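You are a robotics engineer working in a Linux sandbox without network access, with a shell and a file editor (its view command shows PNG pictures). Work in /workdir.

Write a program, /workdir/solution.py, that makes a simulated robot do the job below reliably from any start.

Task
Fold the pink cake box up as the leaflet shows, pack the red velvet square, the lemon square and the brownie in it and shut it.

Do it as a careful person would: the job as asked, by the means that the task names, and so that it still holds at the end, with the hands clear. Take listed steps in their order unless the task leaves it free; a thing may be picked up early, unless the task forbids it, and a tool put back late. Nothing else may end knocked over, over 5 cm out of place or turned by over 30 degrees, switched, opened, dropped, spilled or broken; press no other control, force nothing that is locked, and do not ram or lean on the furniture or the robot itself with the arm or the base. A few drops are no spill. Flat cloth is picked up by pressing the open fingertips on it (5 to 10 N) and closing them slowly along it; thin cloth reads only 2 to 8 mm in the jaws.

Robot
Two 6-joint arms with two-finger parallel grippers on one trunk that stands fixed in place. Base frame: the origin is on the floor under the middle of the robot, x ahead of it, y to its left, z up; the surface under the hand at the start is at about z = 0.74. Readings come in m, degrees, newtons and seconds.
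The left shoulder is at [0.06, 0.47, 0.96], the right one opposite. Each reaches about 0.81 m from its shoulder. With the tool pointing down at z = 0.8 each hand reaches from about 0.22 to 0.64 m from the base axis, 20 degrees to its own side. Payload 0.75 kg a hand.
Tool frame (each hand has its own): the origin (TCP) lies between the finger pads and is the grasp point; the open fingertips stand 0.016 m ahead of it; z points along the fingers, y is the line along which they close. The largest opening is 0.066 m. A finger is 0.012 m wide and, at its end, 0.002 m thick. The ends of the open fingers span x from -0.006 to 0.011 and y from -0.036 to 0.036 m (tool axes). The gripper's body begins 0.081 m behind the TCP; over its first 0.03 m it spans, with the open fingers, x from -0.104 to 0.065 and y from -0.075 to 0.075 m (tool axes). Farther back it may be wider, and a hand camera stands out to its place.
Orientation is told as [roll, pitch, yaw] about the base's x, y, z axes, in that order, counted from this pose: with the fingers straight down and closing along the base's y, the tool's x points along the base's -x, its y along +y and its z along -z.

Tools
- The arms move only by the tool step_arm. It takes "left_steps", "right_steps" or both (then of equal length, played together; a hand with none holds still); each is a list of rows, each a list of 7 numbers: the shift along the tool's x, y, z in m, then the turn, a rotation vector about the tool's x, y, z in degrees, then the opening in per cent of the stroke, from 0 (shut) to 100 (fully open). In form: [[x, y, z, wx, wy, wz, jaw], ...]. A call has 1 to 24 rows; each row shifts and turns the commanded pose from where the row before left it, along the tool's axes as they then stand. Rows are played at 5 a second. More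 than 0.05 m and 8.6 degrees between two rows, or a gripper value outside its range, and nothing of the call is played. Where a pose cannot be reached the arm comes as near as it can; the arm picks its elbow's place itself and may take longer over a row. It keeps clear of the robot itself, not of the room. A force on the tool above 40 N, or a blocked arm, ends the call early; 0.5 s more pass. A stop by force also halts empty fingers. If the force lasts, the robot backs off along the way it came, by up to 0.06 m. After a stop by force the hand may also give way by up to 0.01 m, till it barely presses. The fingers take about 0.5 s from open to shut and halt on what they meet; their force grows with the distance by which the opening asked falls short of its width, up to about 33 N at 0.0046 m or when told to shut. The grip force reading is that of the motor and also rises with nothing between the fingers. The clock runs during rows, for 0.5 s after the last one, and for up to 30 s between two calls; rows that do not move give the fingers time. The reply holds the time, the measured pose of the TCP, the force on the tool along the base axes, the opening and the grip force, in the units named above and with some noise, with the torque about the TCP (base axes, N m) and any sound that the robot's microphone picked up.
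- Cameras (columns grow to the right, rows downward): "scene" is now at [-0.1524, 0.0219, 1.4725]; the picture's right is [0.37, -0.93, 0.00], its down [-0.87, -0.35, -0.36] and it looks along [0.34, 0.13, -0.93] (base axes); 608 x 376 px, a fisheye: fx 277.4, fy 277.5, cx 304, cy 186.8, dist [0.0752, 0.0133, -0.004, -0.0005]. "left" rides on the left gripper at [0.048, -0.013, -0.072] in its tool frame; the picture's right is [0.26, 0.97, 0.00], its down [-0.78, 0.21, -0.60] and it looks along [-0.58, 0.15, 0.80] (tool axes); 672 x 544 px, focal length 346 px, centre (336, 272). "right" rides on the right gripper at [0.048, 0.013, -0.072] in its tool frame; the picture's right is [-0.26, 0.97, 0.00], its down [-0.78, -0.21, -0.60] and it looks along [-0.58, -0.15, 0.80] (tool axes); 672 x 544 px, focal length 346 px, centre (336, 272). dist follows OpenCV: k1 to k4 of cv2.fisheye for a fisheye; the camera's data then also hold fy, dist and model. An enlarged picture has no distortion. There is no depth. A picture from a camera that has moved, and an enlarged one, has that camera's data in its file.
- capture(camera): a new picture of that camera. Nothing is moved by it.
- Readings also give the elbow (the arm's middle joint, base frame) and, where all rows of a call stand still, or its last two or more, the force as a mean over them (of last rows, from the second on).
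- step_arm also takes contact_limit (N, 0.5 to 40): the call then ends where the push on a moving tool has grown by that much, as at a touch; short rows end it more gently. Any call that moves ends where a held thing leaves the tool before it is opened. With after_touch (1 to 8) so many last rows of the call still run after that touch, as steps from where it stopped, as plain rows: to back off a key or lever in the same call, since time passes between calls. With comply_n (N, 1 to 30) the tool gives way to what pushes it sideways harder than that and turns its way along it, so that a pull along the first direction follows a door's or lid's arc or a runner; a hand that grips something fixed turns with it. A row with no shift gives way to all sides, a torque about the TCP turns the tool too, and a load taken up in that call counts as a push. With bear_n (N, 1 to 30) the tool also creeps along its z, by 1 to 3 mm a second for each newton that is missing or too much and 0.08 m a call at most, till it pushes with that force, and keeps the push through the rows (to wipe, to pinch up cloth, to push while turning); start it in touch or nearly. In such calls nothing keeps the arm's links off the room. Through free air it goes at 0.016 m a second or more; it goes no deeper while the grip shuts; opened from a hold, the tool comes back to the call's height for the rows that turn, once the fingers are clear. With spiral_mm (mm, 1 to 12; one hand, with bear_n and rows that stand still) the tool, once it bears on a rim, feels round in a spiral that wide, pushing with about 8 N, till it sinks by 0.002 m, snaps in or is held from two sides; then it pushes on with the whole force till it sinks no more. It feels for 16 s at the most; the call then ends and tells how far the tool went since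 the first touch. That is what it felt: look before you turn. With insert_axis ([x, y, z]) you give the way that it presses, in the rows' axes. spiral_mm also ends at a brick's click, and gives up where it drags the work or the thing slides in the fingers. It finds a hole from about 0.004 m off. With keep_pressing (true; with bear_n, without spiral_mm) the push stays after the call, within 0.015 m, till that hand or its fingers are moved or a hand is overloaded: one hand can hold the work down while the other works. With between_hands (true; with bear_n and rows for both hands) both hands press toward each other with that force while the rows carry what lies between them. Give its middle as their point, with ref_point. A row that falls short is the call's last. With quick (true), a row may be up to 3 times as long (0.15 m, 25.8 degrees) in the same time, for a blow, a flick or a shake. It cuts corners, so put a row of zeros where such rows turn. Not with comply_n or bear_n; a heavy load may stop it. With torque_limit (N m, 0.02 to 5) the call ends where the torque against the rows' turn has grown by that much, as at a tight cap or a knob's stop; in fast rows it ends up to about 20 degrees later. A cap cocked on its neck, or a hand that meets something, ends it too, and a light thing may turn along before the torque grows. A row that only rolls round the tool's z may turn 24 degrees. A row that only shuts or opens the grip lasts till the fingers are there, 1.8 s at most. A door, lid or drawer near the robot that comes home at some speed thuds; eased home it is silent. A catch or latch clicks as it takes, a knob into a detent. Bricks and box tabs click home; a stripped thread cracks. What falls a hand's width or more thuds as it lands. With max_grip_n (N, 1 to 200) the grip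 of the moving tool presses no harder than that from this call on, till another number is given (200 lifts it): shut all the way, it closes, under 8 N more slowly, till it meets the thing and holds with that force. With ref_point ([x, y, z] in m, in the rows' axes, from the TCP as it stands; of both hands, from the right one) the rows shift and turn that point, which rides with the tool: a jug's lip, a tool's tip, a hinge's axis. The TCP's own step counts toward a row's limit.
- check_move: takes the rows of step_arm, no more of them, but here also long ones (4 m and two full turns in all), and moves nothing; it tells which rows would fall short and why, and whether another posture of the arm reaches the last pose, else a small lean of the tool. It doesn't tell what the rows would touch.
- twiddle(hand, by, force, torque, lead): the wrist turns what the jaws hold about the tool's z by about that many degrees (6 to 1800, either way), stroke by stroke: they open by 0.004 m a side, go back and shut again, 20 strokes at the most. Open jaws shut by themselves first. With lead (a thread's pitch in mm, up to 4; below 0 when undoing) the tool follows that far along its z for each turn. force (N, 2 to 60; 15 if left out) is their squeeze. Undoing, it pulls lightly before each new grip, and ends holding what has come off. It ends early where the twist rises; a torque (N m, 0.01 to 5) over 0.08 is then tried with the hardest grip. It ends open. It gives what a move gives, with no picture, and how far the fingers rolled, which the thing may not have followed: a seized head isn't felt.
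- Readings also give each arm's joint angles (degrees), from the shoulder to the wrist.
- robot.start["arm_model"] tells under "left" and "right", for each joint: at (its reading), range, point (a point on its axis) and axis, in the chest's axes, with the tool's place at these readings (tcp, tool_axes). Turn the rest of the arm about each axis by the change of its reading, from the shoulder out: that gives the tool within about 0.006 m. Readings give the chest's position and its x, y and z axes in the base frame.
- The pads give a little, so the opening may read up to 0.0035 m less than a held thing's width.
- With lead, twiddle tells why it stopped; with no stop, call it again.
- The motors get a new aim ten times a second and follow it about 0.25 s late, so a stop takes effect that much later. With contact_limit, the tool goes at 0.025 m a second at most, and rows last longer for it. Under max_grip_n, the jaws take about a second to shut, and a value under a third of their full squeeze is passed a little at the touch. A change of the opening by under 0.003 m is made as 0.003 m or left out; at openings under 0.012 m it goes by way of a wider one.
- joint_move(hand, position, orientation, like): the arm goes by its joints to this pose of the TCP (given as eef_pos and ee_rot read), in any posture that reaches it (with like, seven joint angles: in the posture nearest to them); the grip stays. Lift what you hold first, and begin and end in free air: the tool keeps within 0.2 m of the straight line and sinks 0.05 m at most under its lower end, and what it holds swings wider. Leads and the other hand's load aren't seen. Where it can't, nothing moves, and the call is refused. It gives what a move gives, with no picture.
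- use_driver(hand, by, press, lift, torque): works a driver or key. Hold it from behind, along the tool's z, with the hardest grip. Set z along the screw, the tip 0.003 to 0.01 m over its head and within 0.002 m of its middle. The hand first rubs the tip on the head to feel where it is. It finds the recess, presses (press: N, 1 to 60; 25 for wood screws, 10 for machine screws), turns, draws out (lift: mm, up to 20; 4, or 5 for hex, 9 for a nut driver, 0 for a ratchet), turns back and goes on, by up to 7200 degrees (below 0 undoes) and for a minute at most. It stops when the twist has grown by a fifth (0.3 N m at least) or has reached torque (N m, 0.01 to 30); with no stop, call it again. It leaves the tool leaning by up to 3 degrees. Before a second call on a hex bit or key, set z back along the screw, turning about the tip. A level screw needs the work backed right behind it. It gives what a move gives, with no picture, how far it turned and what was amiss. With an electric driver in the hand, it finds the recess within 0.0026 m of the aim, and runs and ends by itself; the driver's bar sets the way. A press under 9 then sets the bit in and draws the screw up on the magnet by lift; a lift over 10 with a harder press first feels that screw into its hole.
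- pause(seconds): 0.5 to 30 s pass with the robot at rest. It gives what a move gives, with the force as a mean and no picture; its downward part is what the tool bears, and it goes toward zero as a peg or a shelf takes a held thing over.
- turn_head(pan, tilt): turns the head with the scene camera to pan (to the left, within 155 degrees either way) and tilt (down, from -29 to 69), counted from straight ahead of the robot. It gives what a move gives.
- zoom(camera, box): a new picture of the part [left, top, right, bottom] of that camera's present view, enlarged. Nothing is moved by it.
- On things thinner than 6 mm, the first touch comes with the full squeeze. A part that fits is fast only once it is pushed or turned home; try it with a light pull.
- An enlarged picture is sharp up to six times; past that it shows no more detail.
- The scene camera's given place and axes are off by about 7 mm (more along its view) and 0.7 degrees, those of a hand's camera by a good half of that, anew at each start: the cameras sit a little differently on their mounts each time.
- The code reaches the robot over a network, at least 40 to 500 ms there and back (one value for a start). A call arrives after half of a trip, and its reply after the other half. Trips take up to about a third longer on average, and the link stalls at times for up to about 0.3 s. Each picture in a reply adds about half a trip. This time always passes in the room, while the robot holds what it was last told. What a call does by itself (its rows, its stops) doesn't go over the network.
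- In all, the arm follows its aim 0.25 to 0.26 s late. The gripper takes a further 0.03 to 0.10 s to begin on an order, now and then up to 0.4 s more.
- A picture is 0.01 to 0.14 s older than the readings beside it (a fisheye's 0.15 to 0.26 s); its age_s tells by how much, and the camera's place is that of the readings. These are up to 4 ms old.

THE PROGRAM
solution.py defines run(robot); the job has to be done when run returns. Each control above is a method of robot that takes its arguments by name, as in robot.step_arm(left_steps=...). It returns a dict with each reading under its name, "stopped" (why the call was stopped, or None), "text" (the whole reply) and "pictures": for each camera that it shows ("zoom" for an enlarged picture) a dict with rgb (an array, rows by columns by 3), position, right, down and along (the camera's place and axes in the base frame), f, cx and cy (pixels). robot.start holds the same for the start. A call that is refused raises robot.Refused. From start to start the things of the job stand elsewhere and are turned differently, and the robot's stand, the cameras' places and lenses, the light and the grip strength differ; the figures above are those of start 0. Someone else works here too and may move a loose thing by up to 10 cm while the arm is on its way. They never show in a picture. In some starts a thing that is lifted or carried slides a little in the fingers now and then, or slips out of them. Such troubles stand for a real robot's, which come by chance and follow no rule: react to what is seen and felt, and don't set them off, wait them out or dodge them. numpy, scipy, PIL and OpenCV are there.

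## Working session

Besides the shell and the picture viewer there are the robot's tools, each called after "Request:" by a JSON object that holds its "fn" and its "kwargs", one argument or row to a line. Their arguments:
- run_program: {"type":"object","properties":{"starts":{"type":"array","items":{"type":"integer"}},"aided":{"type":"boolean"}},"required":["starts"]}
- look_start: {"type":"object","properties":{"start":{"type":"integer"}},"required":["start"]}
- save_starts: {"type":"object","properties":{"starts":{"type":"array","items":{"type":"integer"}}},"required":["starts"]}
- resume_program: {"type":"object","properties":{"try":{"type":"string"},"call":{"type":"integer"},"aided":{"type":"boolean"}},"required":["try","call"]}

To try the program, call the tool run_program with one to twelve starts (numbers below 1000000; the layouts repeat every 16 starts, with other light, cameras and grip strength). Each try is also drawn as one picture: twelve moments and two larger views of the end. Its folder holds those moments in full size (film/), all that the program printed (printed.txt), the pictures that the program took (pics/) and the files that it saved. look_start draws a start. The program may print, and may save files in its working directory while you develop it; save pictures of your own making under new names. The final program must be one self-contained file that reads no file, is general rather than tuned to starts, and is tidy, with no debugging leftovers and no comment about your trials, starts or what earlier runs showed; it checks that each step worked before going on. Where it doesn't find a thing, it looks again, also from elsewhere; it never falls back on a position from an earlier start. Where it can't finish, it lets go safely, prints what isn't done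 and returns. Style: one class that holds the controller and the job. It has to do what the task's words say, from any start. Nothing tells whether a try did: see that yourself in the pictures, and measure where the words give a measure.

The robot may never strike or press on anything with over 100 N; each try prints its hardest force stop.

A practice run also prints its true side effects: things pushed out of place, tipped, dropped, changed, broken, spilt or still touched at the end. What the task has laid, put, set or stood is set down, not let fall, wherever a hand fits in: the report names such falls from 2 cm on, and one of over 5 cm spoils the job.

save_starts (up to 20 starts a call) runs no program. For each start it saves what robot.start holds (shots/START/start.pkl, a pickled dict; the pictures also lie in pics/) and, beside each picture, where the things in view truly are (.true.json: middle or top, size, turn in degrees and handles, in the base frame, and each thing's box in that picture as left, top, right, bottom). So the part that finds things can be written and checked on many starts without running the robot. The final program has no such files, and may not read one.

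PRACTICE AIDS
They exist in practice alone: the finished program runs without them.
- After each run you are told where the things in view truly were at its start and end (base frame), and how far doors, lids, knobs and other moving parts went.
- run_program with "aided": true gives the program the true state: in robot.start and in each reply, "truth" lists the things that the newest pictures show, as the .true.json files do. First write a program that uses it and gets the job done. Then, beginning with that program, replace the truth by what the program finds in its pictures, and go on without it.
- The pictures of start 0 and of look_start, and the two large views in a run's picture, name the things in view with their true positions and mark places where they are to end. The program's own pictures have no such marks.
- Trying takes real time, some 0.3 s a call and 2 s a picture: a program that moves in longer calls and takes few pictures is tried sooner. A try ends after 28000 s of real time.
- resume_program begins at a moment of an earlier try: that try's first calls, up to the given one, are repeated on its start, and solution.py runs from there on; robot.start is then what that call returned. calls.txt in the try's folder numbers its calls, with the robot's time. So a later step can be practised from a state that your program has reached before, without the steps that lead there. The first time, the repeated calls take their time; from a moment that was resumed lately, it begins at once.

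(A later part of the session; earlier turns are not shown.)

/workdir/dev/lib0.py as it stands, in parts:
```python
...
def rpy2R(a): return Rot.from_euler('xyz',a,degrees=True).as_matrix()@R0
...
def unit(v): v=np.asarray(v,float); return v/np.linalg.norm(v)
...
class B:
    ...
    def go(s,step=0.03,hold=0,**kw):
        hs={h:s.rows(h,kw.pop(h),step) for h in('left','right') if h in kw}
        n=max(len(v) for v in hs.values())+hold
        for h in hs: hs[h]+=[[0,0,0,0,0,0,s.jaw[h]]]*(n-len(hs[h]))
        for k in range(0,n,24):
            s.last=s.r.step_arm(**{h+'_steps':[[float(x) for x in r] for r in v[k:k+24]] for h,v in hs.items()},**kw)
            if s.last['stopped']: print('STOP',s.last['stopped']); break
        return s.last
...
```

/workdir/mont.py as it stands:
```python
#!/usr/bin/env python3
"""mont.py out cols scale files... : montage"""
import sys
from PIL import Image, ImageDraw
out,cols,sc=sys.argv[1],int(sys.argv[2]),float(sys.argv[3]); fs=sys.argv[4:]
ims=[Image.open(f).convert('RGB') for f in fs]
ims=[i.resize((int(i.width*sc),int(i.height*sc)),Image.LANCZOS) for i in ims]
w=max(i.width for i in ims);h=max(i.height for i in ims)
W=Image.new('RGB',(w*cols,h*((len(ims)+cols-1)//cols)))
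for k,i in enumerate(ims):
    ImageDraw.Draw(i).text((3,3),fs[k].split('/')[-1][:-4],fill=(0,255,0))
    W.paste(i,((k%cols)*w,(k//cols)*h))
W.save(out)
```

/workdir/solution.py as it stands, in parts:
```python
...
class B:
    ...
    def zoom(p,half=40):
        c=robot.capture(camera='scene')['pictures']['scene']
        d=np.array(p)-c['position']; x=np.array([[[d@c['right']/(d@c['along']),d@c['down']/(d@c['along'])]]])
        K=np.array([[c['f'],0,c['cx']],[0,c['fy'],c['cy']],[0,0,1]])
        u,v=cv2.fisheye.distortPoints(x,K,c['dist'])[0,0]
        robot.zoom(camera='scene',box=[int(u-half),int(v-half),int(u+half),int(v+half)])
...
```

```bash
cd /workdir; d=$(ls -d runs/* | tail -1); cat $d/printed.txt | cut -c1-200; ls $d/pics | grep png | tr '\n' ' '; python3 mont.py /tmp/m.png 2 1 $d/pics/*zoom.png
```

```text
 left t 1.1 p [0.3008 0.2005 0.9425] err mm [ 0.8  0.5 -7.5] rot [1.  1.  0.2] F [7.8, -7.4, 2.3] op 0.066
 right t 2.7 p [ 0.2992 -0.1995  0.9381] err mm [ -0.8   0.5 -11.9] rot [-1.6  1.5  0.2] F [8.6, 11.3, -0.9] op 0.066
0.9380404949188232 dict_keys(['stopped', 'text', 'time', 'left_eef_pos', 'left_ee_rot', 'left_ft_force', 'left_ft_torque', 'left_opening', 'left_grip_force', 'left_joint angles', 'left_elbow', 'right_
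time: 5.7
left_eef_pos: [0.3442, 0.1036, 0.8937]
left_ee_rot: [-28.7, 0.7, -0.6]
left_ft_force: [-8.6, 7.6, 2.2]
left_ft_torque: [0.19, 0.26, -0.16]
left_opening: 0.066
left_grip_force: 0.0
left_joint angles: [43.3, 16.5, 0.0, 106.2, 32.4, 42.2, 21.4]
left_elbow: [0.164, 0.373, 1.231]
right_eef_pos: [0.2989, -0.2004, 0.9376]
right_ee_rot: [-1.6, 1.5, 0.2]
right_ft_force: [7.4, 8.9, -0.5]
right_ft_torque: [-0.21, 0.13, -0.01]
right_opening: 0.066
right_grip_force: 0.0
right_joint angles: [48.4, 6.0, 0.0, 106.5, 0.1, 69.7, 48.1]
right_elbow: [0.1198, -0.402, 1.2518]
left joints allow a turn about the tool's z of: [190.0, -150.0]
chest position: [0.0001, -0.0001, 0.9599]
chest axes: [[1.0, 0.0, 0.0], [0.0, 1.0, 0.0], [0.0, 0.0, 1.0]]
head pan, tilt: [0.0, 55.0]
 left t 5.7 p [0.3442 0.1036 0.8937] err mm [-5.8  3.6 -6.3] rot [ 1.3  0.7 -0.6] F [-8.6, 7.6, 2.2] op 0.066
same left t 6.5 p [0.3461 0.1014 0.8943] err mm [-3.9  1.4 -5.7] rot [ 0.5  0.6 -0.3] F [-5.0, 4.1, 3.7] op 0.066
same left t 7.4 p [0.3462 0.1014 0.8943] err mm [-3.8  1.4 -5.7] rot [ 0.5  0.5 -0.3] F [-4.5, 2.8, 3.6] op 0.066
same left t 8.2 p [0.3464 0.1014 0.8943] err mm [-3.6  1.4 -5.7] rot [ 0.5  0.5 -0.2] F [-4.6, 3.4, 3.7] op 0.066
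0.002 left t 9.0 p [0.3477 0.1027 0.8936] err mm [-4.3  2.7 -6.4] rot [ 0.6  0.5 -0.2] F [-9.0, 7.3, 0.5] op 0.066
0.004 left t 9.9 p [0.3497 0.1028 0.8935] err mm [-4.3  2.8 -6.5] rot [ 0.6  0.5 -0.1] F [-11.6, 9.6, -0.6] op 0.066
0.006 left t 10.8 p [0.3513 0.1028 0.894 ] err mm [-4.7  2.8 -6. ] rot [ 0.7  0.6 -0.1] F [-11.1, 8.0, 0.1] op 0.066
0.008 left t 11.6 p [0.3531 0.1021 0.8943] err mm [-4.9  2.1 -5.7] rot [ 0.7  0.6 -0.2] F [-11.5, 9.6, -0.3] op 0.066
0.006 left t 12.4 p [0.3535 0.1023 0.894 ] err mm [-2.5  2.3 -6. ] rot [ 0.7  0.6 -0.1] F [-4.6, 4.8, 1.1] op 0.066
0.004 left t 13.2 p [0.3535 0.1023 0.894 ] err mm [-0.5  2.3 -6. ] rot [ 0.7  0.6 -0.1] F [0.7, 0.1, 2.0] op 0.066
0.002 left t 14.1 p [0.3523 0.1018 0.8937] err mm [ 0.3  1.8 -6.3] rot [ 0.7  0.6 -0.2] F [6.0, -3.8, 3.1] op 0.066
0 left t 14.9 p [0.3503 0.102  0.8916] err mm [ 0.3  2.  -8.4] rot [ 0.9  0.7 -0.2] F [5.6, -4.6, 3.5] op 0.066
0.003 left t 15.7 p [0.3502 0.1023 0.8913] err mm [  0.2   2.3 -11.7] rot [ 1.   0.9 -0. ] F [4.8, -2.8, -2.5] op 0.066
0.006 left t 16.6 p [0.3491 0.1031 0.891 ] err mm [ -0.9   3.1 -15. ] rot [ 1.3  1.1 -0. ] F [3.6, -3.3, -3.9] op 0.066
0.009 left t 17.4 p [0.3481 0.104  0.8905] err mm [ -1.9   4.  -18.5] rot [1.5 1.5 0.1] F [1.4, -0.7, -6.1] op 0.066
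0.012 left t 18.3 p [0.3471 0.105  0.8903] err mm [ -2.9   5.  -21.7] rot [1.9 1.9 0.1] F [-1.8, 2.1, -7.8] op 0.066
0.009 left t 19.1 p [0.3472 0.1047 0.8907] err mm [ -2.8   4.7 -18.3] rot [ 1.9  1.8 -0. ] F [4.1, -3.5, -3.8] op 0.066
0.006 left t 19.9 p [0.3479 0.1038 0.8914] err mm [ -2.1   3.8 -14.6] rot [ 1.6  1.5 -0. ] F [3.9, -3.3, -0.8] op 0.066
0.003 left t 20.7 p [0.3488 0.1027 0.8919] err mm [ -1.2   2.7 -11.1] rot [ 1.2  1.1 -0.2] F [3.8, -2.8, 1.6] op 0.066
0 left t 21.6 p [0.3497 0.1019 0.8921] err mm [-0.3  1.9 -7.9] rot [ 1.   0.8 -0.2] F [4.3, -3.2, 1.7] op 0.066
-0.003 left t 22.4 p [0.3501 0.1014 0.8921] err mm [ 0.1  1.4 -4.9] rot [ 0.7  0.6 -0.1] F [5.5, -3.6, 4.3] op 0.066
-0.006 left t 23.2 p [0.3499 0.1015 0.8905] err mm [-0.1  1.5 -3.5] rot [ 0.6  0.4 -0.2] F [4.2, -2.6, 4.2] op 0.066
12.299899816513062
[[ 0.  1.  0.]
 [ 0.  0. -1.]
 [-1.  0.  0.]]
 left t 25.4 p [0.3473 0.0044 0.892 ] err mm [-2.7  4.4 -8. ] rot [ 1.4  0.9 -0.1] F [-7.9, 7.6, 7.3] op 0.0
 left t 27.9 p [0.3484 0.0028 0.892 ] err mm [-1.6  2.8 -8. ] rot [0.9 0.9 0. ] F [-6.1, 6.9, 5.9] op 0.0
 left t 30.7 p [0.3485 0.0026 0.8916] err mm [-1.5  2.6 -8.4] rot [ 1.  29.2  0.2] F [-3.5, 3.8, 1.8] op 0.0
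 left t 32.3 p [0.3486 0.0024 0.8917] err mm [-1.4  2.4 -8.3] rot [ 1.  29.1  0.2] F [-4.4, 4.3, 3.8] op 0.0658
000_left.png 000_right.png 000_scene.png 031_scene.png 032_zoom.png 034_scene.png 035_zoom.png 037_scene.png 038_zoom.png 040_scene.png 041_zoom.png 
```

View /tmp/m.png

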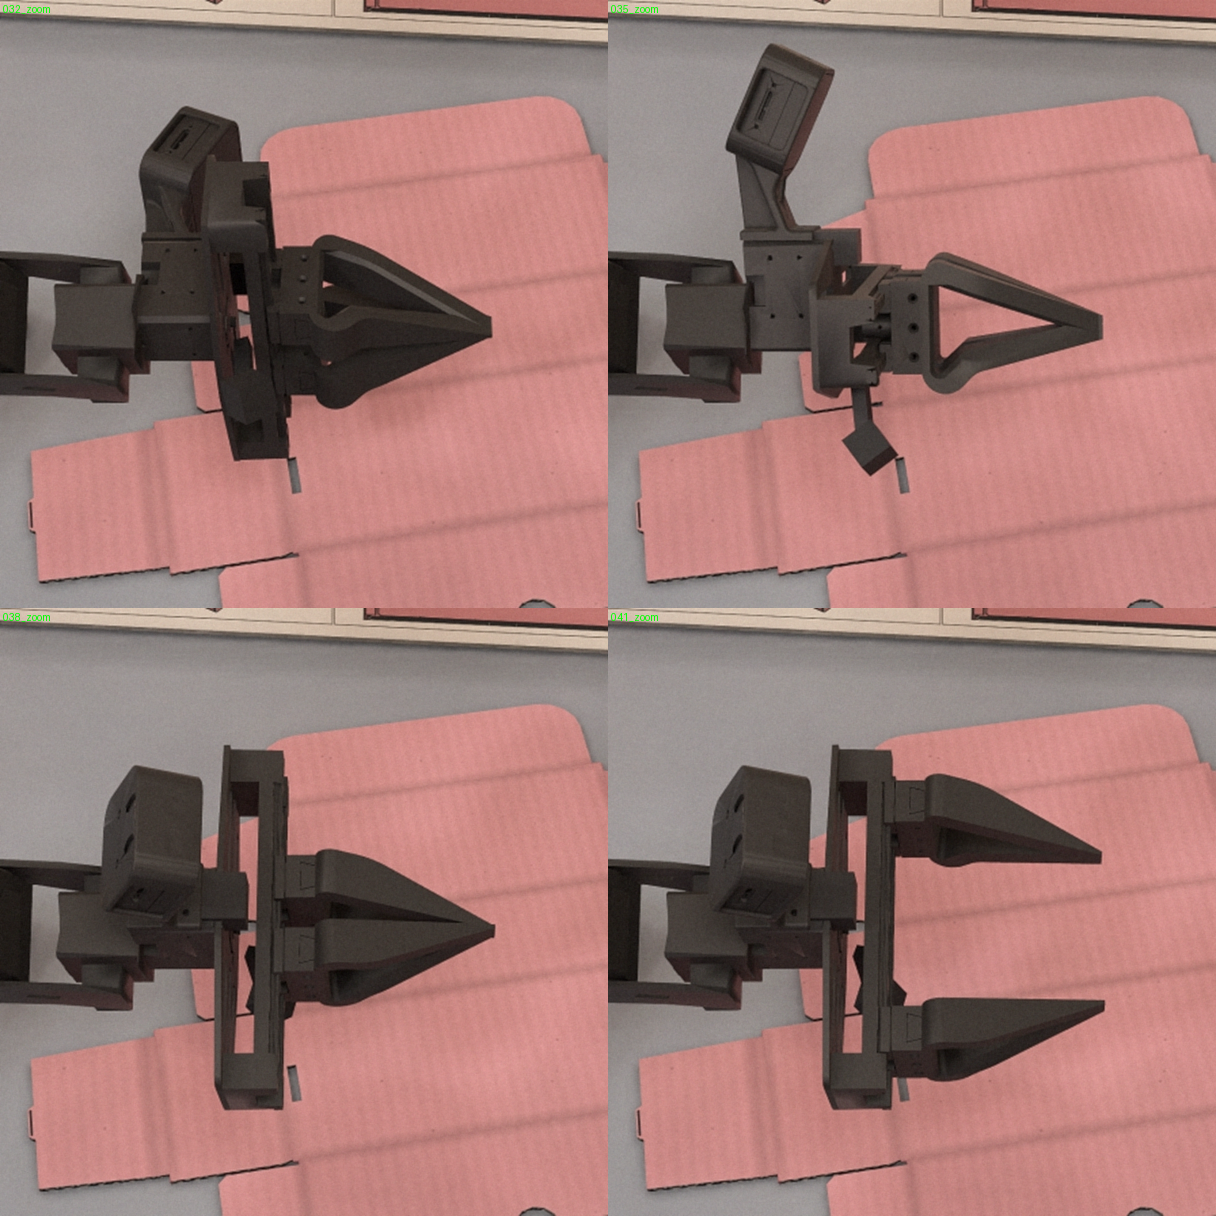

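```bash
cd /workdir; cat > dev/kin.py <<'E'
class Kin:
    IDX=[0,1,3,4,5,6]
    def __init__(s,start,h):
        m=start['arm_model'][h]; c=np.array(start['chest position']); I=s.IDX
        s.q0=np.radians(np.array(m['at'])[I]); s.lim=np.radians(np.array(m['range'])[I])
        s.pt=np.array(m['point'])[I]+c; s.ax=np.array([unit(m['axis'][i]) for i in I])
        s.tcp=np.array(m['tcp'])+c; u,_,vt=np.linalg.svd(np.array(m['tool_axes']).T); s.R=u@vt
    def fk(s,q,full=False):
        Rs=Rot.from_rotvec(s.ax*(q-s.q0)[:,None]).as_matrix()
        R=np.eye(3); t=np.zeros(3); P=[];A=[]
        for i in range(6):
            P.append(R@s.pt[i]+t); A.append(R@s.ax[i])
            t=R@(s.pt[i]-Rs[i]@s.pt[i])+t; R=R@Rs[i]
        p=R@s.tcp+t
        if not full: return p,R@s.R
        P=np.array(P);A=np.array(A)
        return p,R@s.R,np.vstack([np.cross(A,p-P).T,A.T]),P
    def ik(s,p,R,q):
        q=np.array(q,float)
        for it in range(60):
            a,Q,J,_=s.fk(q,True)
            e=np.r_[p-a,0.2*Rot.from_matrix(R@Q.T).as_rotvec()]
            if np.linalg.norm(e)<2e-5: break
            J[3:]*=0.2
            d=np.linalg.solve(J.T@J+1e-5*np.eye(6),J.T@e)
            q=np.clip(q+d*min(1,0.3/np.abs(d).max()),s.lim[:,0],s.lim[:,1])
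        return q,np.linalg.norm(e)
E
cat > dev/e2.py <<'E'
def run(robot):
    b=B(robot); rng=np.random.default_rng(1)
    K={h:Kin(robot.start,h) for h in('left','right')}
    box=[t for t in robot.start['truth'] if t['name']=='pink cake box'][0]
    c=np.array(box['centre']); log=[]
    qm=lambda h: np.radians(np.array(b.last[h+'_joint angles'])[Kin.IDX])
    park={'left':[0.3,0.33,1.0],'right':[0.3,-0.33,1.0]}
    for h in park: b.go(**{h:[(park[h],rpy2R([0,0,0]),100)]})
    b.last=robot.turn_head(pan=0,tilt=52)
    z=robot.zoom(camera='scene',box=[215,115,395,255])
    for h,sg in(('left',1),('right',-1)):
        n=0
        while n<16:
            p=c+[rng.uniform(-0.08,0.03),sg*rng.uniform(0.0,0.16),rng.uniform(0.05,0.14)]
            R=rpy2R([-sg*rng.uniform(0,50),rng.uniform(-15,30),0])@Rot.from_euler('z',rng.uniform(-70,70),degrees=True).as_matrix()
            q,e=K[h].ik(p,R,qm(h))
            if e>1e-4 or q[2]<0.5 or abs(q[4])<0.3 or abs(q[3])>2: continue
            n+=1
            for k in range(3):
                if k: 
                    q=q+rng.choice([-1,1],6)*np.radians([2,3.5,3.5,4,4,4])*[1,1,1,1,1,1]*(1 if k==1 else 0.8); p,R=K[h].fk(q)
                    if p[2]<0.78: q[1]-=0.1; p,R=K[h].fk(q)
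                q0=qm(h); r=b.go(hold=2,**{h:[(p,R,100)]})
                log.append(dict(h=h,cmd=b.cmd[h],qprev=q0,r={a:v for a,v in r.items() if a.startswith(h)},pic=robot.capture(camera=h)['pictures'][h] if k==0 else None))
        b.go(**{h:[(park[h],rpy2R([0,0,0]),100)]})
    pickle.dump(dict(start={k:v for k,v in robot.start.items() if k!='pictures'},log=log,zoom=z['pictures']['zoom']),open('log.pkl','wb'))
E
cat dev/lib0.py dev/kin.py dev/e2.py > solution.py
```

```text
(no output)
```

Request:
{"fn": "run_program", "kwargs": {
  "starts": [0,4,7],
  "aided": true
}}

```text
start 0: the program ran to its end; ended at 197 s after 134 calls; force stops 0; side effects: none; picture: runs/006_start0/film.png
truly, at the start (base frame, m): pink cake box middle [0.397, -0.014, 0.741], turned -79.0 degrees; red velvet square middle [0.295, 0.29, 0.755], turned 57.0 degrees; pink cake box inside top [0.401, -0.013, 0.743], turned -79.0 degrees; lemon square middle [0.461, 0.26, 0.754], turned -25.0 degrees; brownie middle [0.338, -0.296, 0.752], turned -91.0 degrees; pink cake box front wall middle [0.325, -0.028, 0.741], turned to -0.0 degrees (shut 90.0, open 0.0); pink cake box right front ear middle [0.351, -0.149, 0.741], turned to -0.0 degrees (shut 90.0, open 0.0); pink cake box right outer wall middle [0.423, -0.149, 0.741], turned to -0.0 degrees (shut 90.0, open 0.0); pink cake box right wall top middle [0.429, -0.18, 0.741], turned to -0.0 degrees (shut 90.0, open 0.0); pink cake box back wall middle [0.469, 0.0, 0.741], turned to -0.0 degrees (shut 90.0, open 0.0); pink cake box right back ear middle [0.491, -0.122, 0.741], turned to 0.0 degrees (shut 90.0, open 0.0); pink cake box right inner wall middle [0.435, -0.211, 0.741], turned to 0.0 degrees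 (shut 90.0, open 0.0); pink cake box left inner wall middle [0.358, 0.184, 0.741], turned to 0.0 degrees (shut 90.0, open 0.0); pink cake box left front ear middle [0.303, 0.094, 0.741], turned to -0.0 degrees (shut 90.0, open 0.0); pink cake box left wall top middle [0.364, 0.153, 0.741], turned to -0.0 degrees (shut 90.0, open 0.0); pink cake box left outer wall middle [0.371, 0.121, 0.741], turned to -0.0 degrees (shut 90.0, open 0.0)
truly, at the end (base frame, m): pink cake box middle [0.397, -0.014, 0.741], turned -79.0 degrees; red velvet square middle [0.295, 0.29, 0.755], turned 57.0 degrees; pink cake box inside top [0.401, -0.013, 0.743], turned -79.0 degrees; lemon square middle [0.461, 0.26, 0.754], turned -25.0 degrees; brownie middle [0.338, -0.296, 0.752], turned -91.0 degrees; butter cube middle [0.315, -0.483, 0.757], turned -85.0 degrees; push pop lid middle [0.43, 0.423, 0.754], turned -90.0 degrees; pink cake box left inner wall middle [0.358, 0.184, 0.741], turned to 0.0 degrees (shut 90.0, open 0.0); pink cake box right inner wall middle [0.435, -0.211, 0.741], turned to 0.0 degrees (shut 90.0, open 0.0); butter plate middle [0.315, -0.51, 0.744], turned -90.0 degrees; pink cake box right front ear middle [0.351, -0.149, 0.741], turned to -0.0 degrees (shut 90.0, open 0.0); butter cube middle [0.315, -0.537, 0.757], turned -94.0 degrees; pink cake box right wall top middle [0.429, -0.18, 0.741], turned to -0.0 degrees (shut 90.0, open 0.0); pink cake box left wall top middle [0.364, 0.153, 0.741], turned to -0.0 degrees (shut 90.0, open 0.0); creaming paddle middle [0.445, -0.51, 0.786], turned 0.0 degrees; pink cake box right outer wall middle [0.423, -0.149, 0.741], turned to -0.0 degrees (shut 90.0, open 0.0)
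truly, parts that move: pink cake box front wall turns from 90 (shut) to 0 (open) degrees: -0 at the start, -0 to -0 on the way, -0 at the end; pink cake box right front ear turns from 90 (shut) to 0 (open) degrees: -0 at the start, -0 to -0 on the way, -0 at the end; pink cake box right outer wall turns from 90 (shut) to 0 (open) degrees: -0 at the start, -0 to -0 on the way, -0 at the end; pink cake box right wall top turns from 90 (shut) to 0 (open) degrees: -0 at the start, -0 to -0 on the way, -0 at the end; pink cake box back wall turns from 90 (shut) to 0 (open) degrees: -0 at the start, -0 to -0 on the way, -0 at the end; pink cake box right back ear turns from 90 (shut) to 0 (open) degrees: 0 at the start, 0 to 0 on the way, 0 at the end; pink cake box right inner wall turns from 90 (shut) to 0 (open) degrees: 0 at the start, 0 to 0 on the way, 0 at the end; pink cake box left inner wall turns from 90 (shut) to 0 (open) degrees: 0 at the start, 0 to 0 on the way, 0 at the end

start 4: the program ran to its end; ended at 226 s after 134 calls; force stops 0; side effects: none; picture: runs/006_start4/film.png
truly, at the start (base frame, m): pink cake box middle [0.344, -0.013, 0.741], turned -74.0 degrees; red velvet square middle [0.379, 0.278, 0.755], turned -54.0 degrees; pink cake box inside top [0.348, -0.012, 0.743], turned -74.0 degrees; lemon square middle [0.47, 0.243, 0.754], turned -130.0 degrees; brownie middle [0.396, -0.29, 0.752], turned 150.0 degrees; pink cake box left lid wing middle [0.449, 0.141, 0.741], turned to 0.0 degrees (shut 90.0, open 0.0); pink cake box left back ear middle [0.377, 0.126, 0.741], turned to 0.0 degrees (shut 90.0, open 0.0); pink cake box left inner wall middle [0.287, 0.18, 0.741], turned to -0.0 degrees (shut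 90.0, open 0.0); pink cake box right front ear middle [0.31, -0.152, 0.741], turned to -0.0 degrees (shut 90.0, open 0.0); pink cake box left wall top middle [0.296, 0.15, 0.741], turned to -0.0 degrees (shut 90.0, open 0.0); pink cake box front wall middle [0.274, -0.033, 0.741], turned to -0.0 degrees (shut 90.0, open 0.0); pink cake box left outer wall middle [0.305, 0.119, 0.741], turned to -0.0 degrees (shut 90.0, open 0.0); pink cake box right outer wall middle [0.383, -0.145, 0.741], turned to -0.0 degrees (shut 90.0, open 0.0); push pop lid middle [0.43, 0.473, 0.754], turned -90.0 degrees; pink cake box right wall top middle [0.392, -0.176, 0.741], turned to -0.0 degrees (shut 90.0, open 0.0); pink cake box right inner wall middle [0.401, -0.206, 0.741], turned to -0.0 degrees (shut 90.0, open 0.0)
truly, at the end (base frame, m): pink cake box middle [0.344, -0.013, 0.741], turned -74.0 degrees; red velvet square middle [0.379, 0.278, 0.755], turned -54.0 degrees; pink cake box inside top [0.348, -0.012, 0.743], turned -74.0 degrees; lemon square middle [0.47, 0.243, 0.754], turned -130.0 degrees; brownie middle [0.396, -0.29, 0.752], turned 150.0 degrees; butter cube middle [0.315, -0.433, 0.757], turned -85.0 degrees; butter plate middle [0.315, -0.46, 0.744], turned -90.0 degrees; butter cube middle [0.315, -0.487, 0.757], turned -94.0 degrees; pink cake box left inner wall middle [0.287, 0.18, 0.741], turned to -0.0 degrees (shut 90.0, open 0.0); creaming paddle middle [0.445, -0.46, 0.786], turned 0.0 degrees; pink cake box right inner wall middle [0.401, -0.206, 0.741], turned to -0.0 degrees (shut 90.0, open 0.0); push pop lid middle [0.43, 0.473, 0.754], turned -90.0 degrees; pink cake box right front ear middle [0.31, -0.152, 0.741], turned to -0.0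 degrees (shut 90.0, open 0.0); pink cake box right wall top middle [0.392, -0.176, 0.741], turned to -0.0 degrees (shut 90.0, open 0.0); pink cake box left wall top middle [0.296, 0.15, 0.741], turned to -0.0 degrees (shut 90.0, open 0.0); pink cake box right outer wall middle [0.383, -0.145, 0.741], turned to -0.0 degrees (shut 90.0, open 0.0)
truly, parts that move: pink cake box left lid wing turns from 90 (shut) to 0 (open) degrees: 0 at the start, 0 to 0 on the way, 0 at the end; pink cake box left back ear turns from 90 (shut) to 0 (open) degrees: 0 at the start, 0 to 0 on the way, 0 at the end; pink cake box left inner wall turns from 90 (shut) to 0 (open) degrees: -0 at the start, -0 to -0 on the way, -0 at the end; pink cake box right front ear turns from 90 (shut) to 0 (open) degrees: -0 at the start, -0 to -0 on the way, -0 at the end; pink cake box left wall top turns from 90 (shut) to 0 (open) degrees: -0 at the start, -0 to -0 on the way, -0 at the end; pink cake box front wall turns from 90 (shut) to 0 (open) degrees: -0 at the start, -0 to -0 on the way, -0 at the end; pink cake box left outer wall turns from 90 (shut) to 0 (open) degrees: -0 at the start, -0 to -0 on the way, -0 at the end; pink cake box right outer wall turns from 90 (shut) to 0 (open) degrees: -0 at the start, -0 to -0 on the way, -0 at the end

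start 7: the program ran to its end; ended at 204 s after 134 calls; force stops 0; side effects: none; picture: runs/006_start7/film.png
truly, at the start (base frame, m): pink cake box middle [0.347, -0.011, 0.741], turned -82.0 degrees; red velvet square middle [0.338, 0.334, 0.755], turned 145.0 degrees; pink cake box inside top [0.351, -0.011, 0.743], turned -82.0 degrees; lemon square middle [0.418, 0.264, 0.754], turned 124.0 degrees; brownie middle [0.433, -0.307, 0.752], turned -84.0 degrees; pink cake box front wall middle [0.275, -0.021, 0.741], turned to -0.0 degrees (shut 90.0, open 0.0); pink cake box right front ear middle [0.294, -0.144, 0.741], turned to -0.0 degrees (shut 90.0, open 0.0); pink cake box right outer wall middle [0.367, -0.147, 0.741], turned to -0.0 degrees (shut 90.0, open 0.0); pink cake box right wall top middle [0.371, -0.179, 0.741], turned to -0.0 degrees (shut 90.0, open 0.0); pink cake box back wall middle [0.42, -0.001, 0.741], turned to -0.0 degrees (shut 90.0, open 0.0); pink cake box right back ear middle [0.436, -0.124, 0.741], turned to 0.0 degrees (shut 90.0, open 0.0); pink cake box left front ear middle [0.259, 0.101, 0.741], turned to -0.0 degrees (shut 90.0, open 0.0); pink cake box right inner wall middle [0.376, -0.211, 0.741], turned to 0.0 degrees (shut 90.0, open 0.0); pink cake box left outer wall middle [0.328, 0.125, 0.741], turned to -0.0 degrees (shut 90.0, open 0.0); pink cake box left back ear middle [0.401, 0.121, 0.741], turned to 0.0 degrees (shut 90.0, open 0.0); pink cake box lid middle [0.491, 0.009, 0.741], turned to -0.0 degrees (shut 90.0, open 0.0)
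truly, at the end (base frame, m): pink cake box middle [0.347, -0.011, 0.741], turned -82.0 degrees; red velvet square middle [0.338, 0.334, 0.755], turned 145.0 degrees; pink cake box inside top [0.351, -0.011, 0.743], turned -82.0 degrees; lemon square middle [0.418, 0.264, 0.754], turned 124.0 degrees; brownie middle [0.433, -0.307, 0.752], turned -84.0 degrees; butter cube middle [0.315, -0.433, 0.757], turned -85.0 degrees; butter plate middle [0.315, -0.46, 0.744], turned -90.0 degrees; butter cube middle [0.315, -0.487, 0.757], turned -94.0 degrees; pink cake box right inner wall middle [0.376, -0.211, 0.741], turned to 0.0 degrees (shut 90.0, open 0.0); pink cake box left inner wall middle [0.319, 0.188, 0.741], turned to -0.0 degrees (shut 90.0, open 0.0); creaming paddle middle [0.445, -0.46, 0.786], turned 0.0 degrees; pink cake box right wall top middle [0.371, -0.179, 0.741], turned to -0.0 degrees (shut 90.0, open 0.0); push pop lid middle [0.43, 0.473, 0.754], turned -90.0 degrees; pink cake box left wall top middle [0.324, 0.157, 0.741], turned to -0.0 degrees (shut 90.0, open 0.0); pink cake box right front ear middle [0.294, -0.144, 0.741], turned to -0.0 degrees (shut 90.0, open 0.0); pink cake box right outer wall middle [0.367, -0.147, 0.741], turned to -0.0 degrees (shut 90.0, open 0.0)
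truly, parts that move: pink cake box front wall turns from 90 (shut) to 0 (open) degrees: -0 at the start, -0 to -0 on the way, -0 at the end; pink cake box right front ear turns from 90 (shut) to 0 (open) degrees: -0 at the start, -0 to -0 on the way, -0 at the end; pink cake box right outer wall turns from 90 (shut) to 0 (open) degrees: -0 at the start, -0 to -0 on the way, -0 at the end; pink cake box right wall top turns from 90 (shut) to 0 (open) degrees: -0 at the start, -0 to -0 on the way, -0 at the end; pink cake box back wall turns from 90 (shut) to 0 (open) degrees: -0 at the start, -0 to -0 on the way, -0 at the end; pink cake box right back ear turns from 90 (shut) to 0 (open) degrees: 0 at the start, 0 to 0 on the way, 0 at the end; pink cake box left front ear turns from 90 (shut) to 0 (open) degrees: -0 at the start, -0 to -0 on the way, -0 at the end; pink cake box right inner wall turns from 90 (shut) to 0 (open) degrees: 0 at the start, 0 to 0 on the way, 0 at the end
```

```bash
cd /workdir; ls runs runs/006*
```

```text
runs:
002_start0
003_start0
004_start0
005_start0
006_start0
006_start4
006_start7

runs/006_start0:
calls.txt
film
film.png
log.pkl
pics
printed.txt
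solution.py

runs/006_start4:
calls.txt
film
film.png
log.pkl
pics
printed.txt
solution.py

runs/006_start7:
calls.txt
film
film.png
log.pkl
pics
printed.txt
solution.py
```

```bash
cd /workdir; cat > /tmp/a1.py <<'E'
exec(open('dev/lib0.py').read());exec(open('dev/kin.py').read())
for s in (0,4,7):
    D=pickle.load(open(f'runs/006_start{s}/log.pkl','rb'))
    for h in('left','right'):
        K=Kin(D['start'],h); E=[];S=[];G=[];F=[];Q=[]
        for l in D['log']:
            if l['h']!=h: continue
            r=l['r']; qm=np.radians(np.array(r[h+'_joint angles'])[Kin.IDX])
            p,R,J,P=K.fk(qm,True); F.append(np.r_[(p-r[h+'_eef_pos'])*1000,np.degrees(Rot.from_matrix(R@rpy2R(r[h+'_ee_rot']).T).as_rotvec())])
            qc,e=K.ik(*l['cmd'],qm)
            E.append(np.degrees(qm-qc));S.append(np.degrees(qm-l['qprev']));Q.append(qm)
            # gravity levers
            G.append([[np.cross(J[3:,i],x-P[i])[2] for x in (P[2],P[4],p)] for i in range(6)])
        E=np.array(E);S=np.array(S);G=np.array(G);F=np.array(F)
        print(s,h,'fk err',F.mean(0).round(2),F.std(0).round(2))
        for i in range(6):
            m=np.abs(S[:,i])>0.5
            A=np.column_stack([np.ones(m.sum()),np.sign(S[m,i])]); x=np.linalg.lstsq(A,E[m,i],rcond=None)[0]
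            out=f'   j{i} n={m.sum()} bias {x[0]:.2f} fric {x[1]:.2f} res {(E[m,i]-A@x).std():.2f}'
            if i in(1,2,3,4):
                g=G[m,i,2 if i>2 else 1]; A=np.column_stack([A,g,g*np.sign(S[m,i])]); x=np.linalg.lstsq(A,E[m,i],rcond=None)[0]; out+=f'   | {x.round(2)} res {(E[m,i]-A@x).std():.2f} g {g.min():.2f} {g.max():.2f}'
            print(out)
E
python3 /tmp/a1.py
```

```text
0 left fk err [ 0.08 -0.16 -0.1  -0.   -0.01 -0.  ] [0.31 0.26 0.31 0.04 0.05 0.05]
   j0 n=47 bias 0.00 fric -0.15 res 0.13
   j1 n=41 bias 0.42 fric -0.95 res 0.48   | [-0.55 -0.98 -2.16  0.02] res 0.45 g -0.59 -0.34
   j2 n=48 bias -0.10 fric -0.24 res 0.45   | [-0.22 -0.58 -0.52 -1.44] res 0.44 g -0.30 -0.16
   j3 n=48 bias -0.25 fric -0.13 res 0.48   | [-0.16 -0.19 -1.84  1.44] res 0.47 g -0.01 0.12
   j4 n=48 bias 0.07 fric -0.20 res 0.29   | [ 0.12 -0.17 -2.22 -0.39] res 0.27 g -0.10 0.12
   j5 n=47 bias 0.23 fric -0.08 res 0.54
0 right fk err [-0.   -0.08 -0.1  -0.    0.01  0.  ] [0.26 0.25 0.31 0.04 0.05 0.06]
   j0 n=48 bias 0.00 fric -0.14 res 0.12
   j1 n=42 bias 0.32 fric -1.13 res 0.37   | [-1.22 -0.34 -3.51  1.81] res 0.30 g -0.53 -0.36
   j2 n=47 bias -0.05 fric -0.34 res 0.35   | [ 0.78 -1.22  3.47 -3.64] res 0.32 g -0.28 -0.17
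   j3 n=48 bias 0.33 fric -0.22 res 0.35   | [ 0.39 -0.29 -1.1   1.46] res 0.34 g -0.03 0.13
   j4 n=47 bias 0.13 fric -0.17 res 0.31   | [ 0.17 -0.22  2.94 -0.81] res 0.28 g -0.11 0.09
   j5 n=47 bias -0.23 fric -0.22 res 0.41
4 left fk err [ 0.02  0.03 -0.16  0.    0.   -0.01] [0.25 0.23 0.29 0.06 0.04 0.04]
   j0 n=48 bias 0.07 fric -0.15 res 0.18
   j1 n=41 bias 0.35 fric -0.93 res 0.38   | [-0.68 -0.48 -2.59  1.21] res 0.33 g -0.55 -0.31
   j2 n=47 bias -0.05 fric -0.38 res 0.30   | [-0.07 -0.32 -0.08  0.3 ] res 0.30 g -0.29 -0.13
   j3 n=48 bias -0.70 fric -0.08 res 0.63   | [-0.73  0.1   1.64 -4.3 ] res 0.61 g -0.01 0.11
   j4 n=48 bias -0.18 fric -0.10 res 0.27   | [-0.12 -0.08 -2.45 -0.  ] res 0.24 g -0.11 0.13
   j5 n=48 bias 0.49 fric -0.11 res 0.61
4 right fk err [ 0.   -0.01 -0.08 -0.01  0.01 -0.01] [0.26 0.22 0.32 0.05 0.04 0.06]
   j0 n=48 bias -0.18 fric -0.17 res 0.21
   j1 n=46 bias 0.28 fric -0.99 res 0.27   | [-1.14 -0.92 -3.6   0.33] res 0.18 g -0.53 -0.31
   j2 n=46 bias -0.25 fric -0.42 res 0.37   | [ 0.31 -0.74  2.57 -1.31] res 0.36 g -0.29 -0.15
   j3 n=47 bias 0.31 fric -0.20 res 0.59   | [ 0.1  -0.28  4.15  1.27] res 0.59 g 0.00 0.09
   j4 n=48 bias 0.41 fric -0.18 res 0.30   | [ 0.37 -0.23  2.83 -0.26] res 0.27 g -0.08 0.13
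   j5 n=48 bias 0.34 fric -0.16 res 0.61
7 left fk err [-0.09  0.09 -0.04 -0.    0.    0.  ] [0.22 0.24 0.26 0.04 0.05 0.05]
   j0 n=48 bias -0.11 fric -0.14 res 0.15
   j1 n=40 bias 0.29 fric -0.96 res 0.34   | [-0.67 -0.83 -2.39  0.45] res 0.30 g -0.55 -0.31
   j2 n=48 bias -0.05 fric -0.42 res 0.28   | [ 0.19 -0.31  1.07  0.49] res 0.28 g -0.29 -0.13
   j3 n=48 bias -0.58 fric -0.13 res 0.53   | [-0.44  0.04 -2.33 -3.15] res 0.52 g -0.01 0.11
   j4 n=48 bias 0.04 fric -0.15 res 0.23   | [ 0.08 -0.13 -1.7  -0.27] res 0.21 g -0.11 0.13
   j5 n=48 bias 0.21 fric -0.14 res 0.56
7 right fk err [ 0.02  0.05 -0.17 -0.01  0.01  0.  ] [0.26 0.25 0.31 0.05 0.05 0.05]
   j0 n=47 bias -0.03 fric -0.11 res 0.16
   j1 n=46 bias 0.28 fric -1.01 res 0.26   | [-0.86 -0.35 -2.94  1.76] res 0.16 g -0.54 -0.31
   j2 n=47 bias -0.09 fric -0.41 res 0.25   | [ 0.07 -0.82  0.62 -1.89] res 0.24 g -0.29 -0.14
   j3 n=48 bias 0.08 fric -0.13 res 0.42   | [ 0.05 -0.2   0.38  1.54] res 0.42 g 0.00 0.09
   j4 n=48 bias 0.22 fric -0.27 res 0.26   | [ 0.21 -0.29  0.62  0.41] res 0.25 g -0.08 0.13
   j5 n=48 bias -0.01 fric -0.15 res 0.49
```

```bash
cd /workdir; cat > /tmp/a2.py <<'E'
exec(open('dev/lib0.py').read());exec(open('dev/kin.py').read())
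from scipy.optimize import least_squares
for s in (0,4,7):
    D=pickle.load(open(f'runs/006_start{s}/log.pkl','rb'))
    for h in('left','right'):
        K=Kin(D['start'],h); L=[]
        p0=np.array(D['start'][h+'_eef_pos'])
        for l in D['log']:
            if l['h']!=h: continue
            r=l['r']; qm=np.radians(np.array(r[h+'_joint angles'])[Kin.IDX])
            p,R,J,P=K.fk(qm,True); qc,e=K.ik(*l['cmd'],qm)
            g=[np.cross(J[3:,i],(P[4] if i<3 else p)-P[i])[2] for i in range(6)]
            L.append((np.degrees(qm-qc),np.degrees(qm-l['qprev']),np.linalg.inv(J),p,g))
        # unknown: offset(6), fric(6), sag(j1..j4)
        A=[];y=[];idx=[]
        for n,(E,S,Ji,p,g) in enumerate(L):
            d=p-p0; X=np.eye(6); X[:3,3:]=-np.array([[0,-d[2],d[1]],[d[2],0,-d[0]],[-d[1],d[0],0]])
            M=np.degrees(Ji@X@np.diag([1e-3]*3+[np.radians(1)]*3))
            for i in range(6):
                if abs(S[i])<0.5: continue
                a=np.zeros(18); a[:6]=M[i]; a[6+i]=np.sign(S[i]); a[12+i]=g[i] if i in(1,2,3,4) else 0; A.append(a);y.append(E[i]);idx.append(i)
        A=np.array(A);y=np.array(y);idx=np.array(idx); x=np.linalg.lstsq(A,y,rcond=1e-6)[0]; r=y-A@x
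        print(s,h,D['start'][h+'_ee_rot'],'off',x[:6].round(1),'fr',x[6:12].round(2),'sag',x[13:17].round(2),'res',np.array([r[idx==i].std() for i in range(6)]).round(2))
        if s==0 and h=='left': print(r[idx==1].round(1)); print(r[idx==5].round(1))
E
python3 /tmp/a2.py
```

```text
0 left [0.3, 0.6, 0.0] off [-0.2  0.3  6.8 -0.6 -0.7 -0.1] fr [-0.15 -1.01 -0.24 -0.09 -0.19 -0.09] sag [-2.86 -0.61 -2.07 -2.66] res [0.14 0.46 0.47 0.41 0.28 0.48]
[ 0.1  0.1  0.2  0.3  0.   0.4 -0.1 -0.2 -0.1  0.1  0.2  0.1  0.3  0.3  0.1  0.6  0.3 -0.2 -0.8 -0.8 -0.6  0.2  0.  -0.2  0.7  0.6  0.2  0.2  0.2 -0.   0.2 -0.2  0.2 -1.3  0.4 -1.7  0.1 -0.   0.3
  0.2  0.2]
[-0.3  0.2 -0.1  0.9 -0.2 -0.   0.2 -0.5 -0.3  0.2 -0.1  0.1  0.1 -0.8 -1.3  0.5 -0.1  0.   0.   0.1  0.   0.1  0.1  0.1  0.3 -0.  -0.1 -0.1  0.3 -0.2  0.3  0.2  0.5  0.3  0.1 -0.4  0.1 -0.5  0.7
  0.4  0.8  0.2  0.7  0.2  0.7  2.1  0.5]
0 right [-0.6, 0.4, 0.1] off [ 0.5  0.8 10.9  1.2 -0.7  0.1] fr [-0.13 -1.14 -0.36 -0.17 -0.19 -0.22] sag [-3.12 -1.2  -1.98  0.77] res [0.12 0.29 0.34 0.29 0.26 0.34]
4 left [0.4, 0.6, -0.1] off [-1.  -0.2  5.2 -0.1 -0.8  0.1] fr [-0.14 -0.97 -0.38 -0.22 -0.14 -0.2 ] sag [-2.21 -0.33 -1.34  0.46] res [0.16 0.35 0.3  0.36 0.22 0.38]
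4 right [-0.6, 0.3, 0.1] off [ 1.8 -1.1  6.2  0.7  0.1 -0.4] fr [-0.15 -1.04 -0.45 -0.13 -0.23 -0.09] sag [-2.34  0.05  1.98  3.13] res [0.21 0.17 0.35 0.43 0.27 0.41]
7 left [0.4, 0.6, 0.0] off [ 1.4 -0.5  6.1 -0.5 -0.9  0. ] fr [-0.13 -1.   -0.41 -0.17 -0.19 -0.2 ] sag [-1.78 -2.7  -3.26 -0.17] res [0.15 0.3  0.28 0.47 0.21 0.5 ]
7 right [-0.6, 0.4, 0.1] off [ 0.6  0.6  4.8  0.5 -0.2 -0. ] fr [-0.1  -1.04 -0.42 -0.09 -0.28 -0.12] sag [-1.87 -0.34 -0.85  0.44] res [0.16 0.2  0.24 0.4  0.25 0.47]
```

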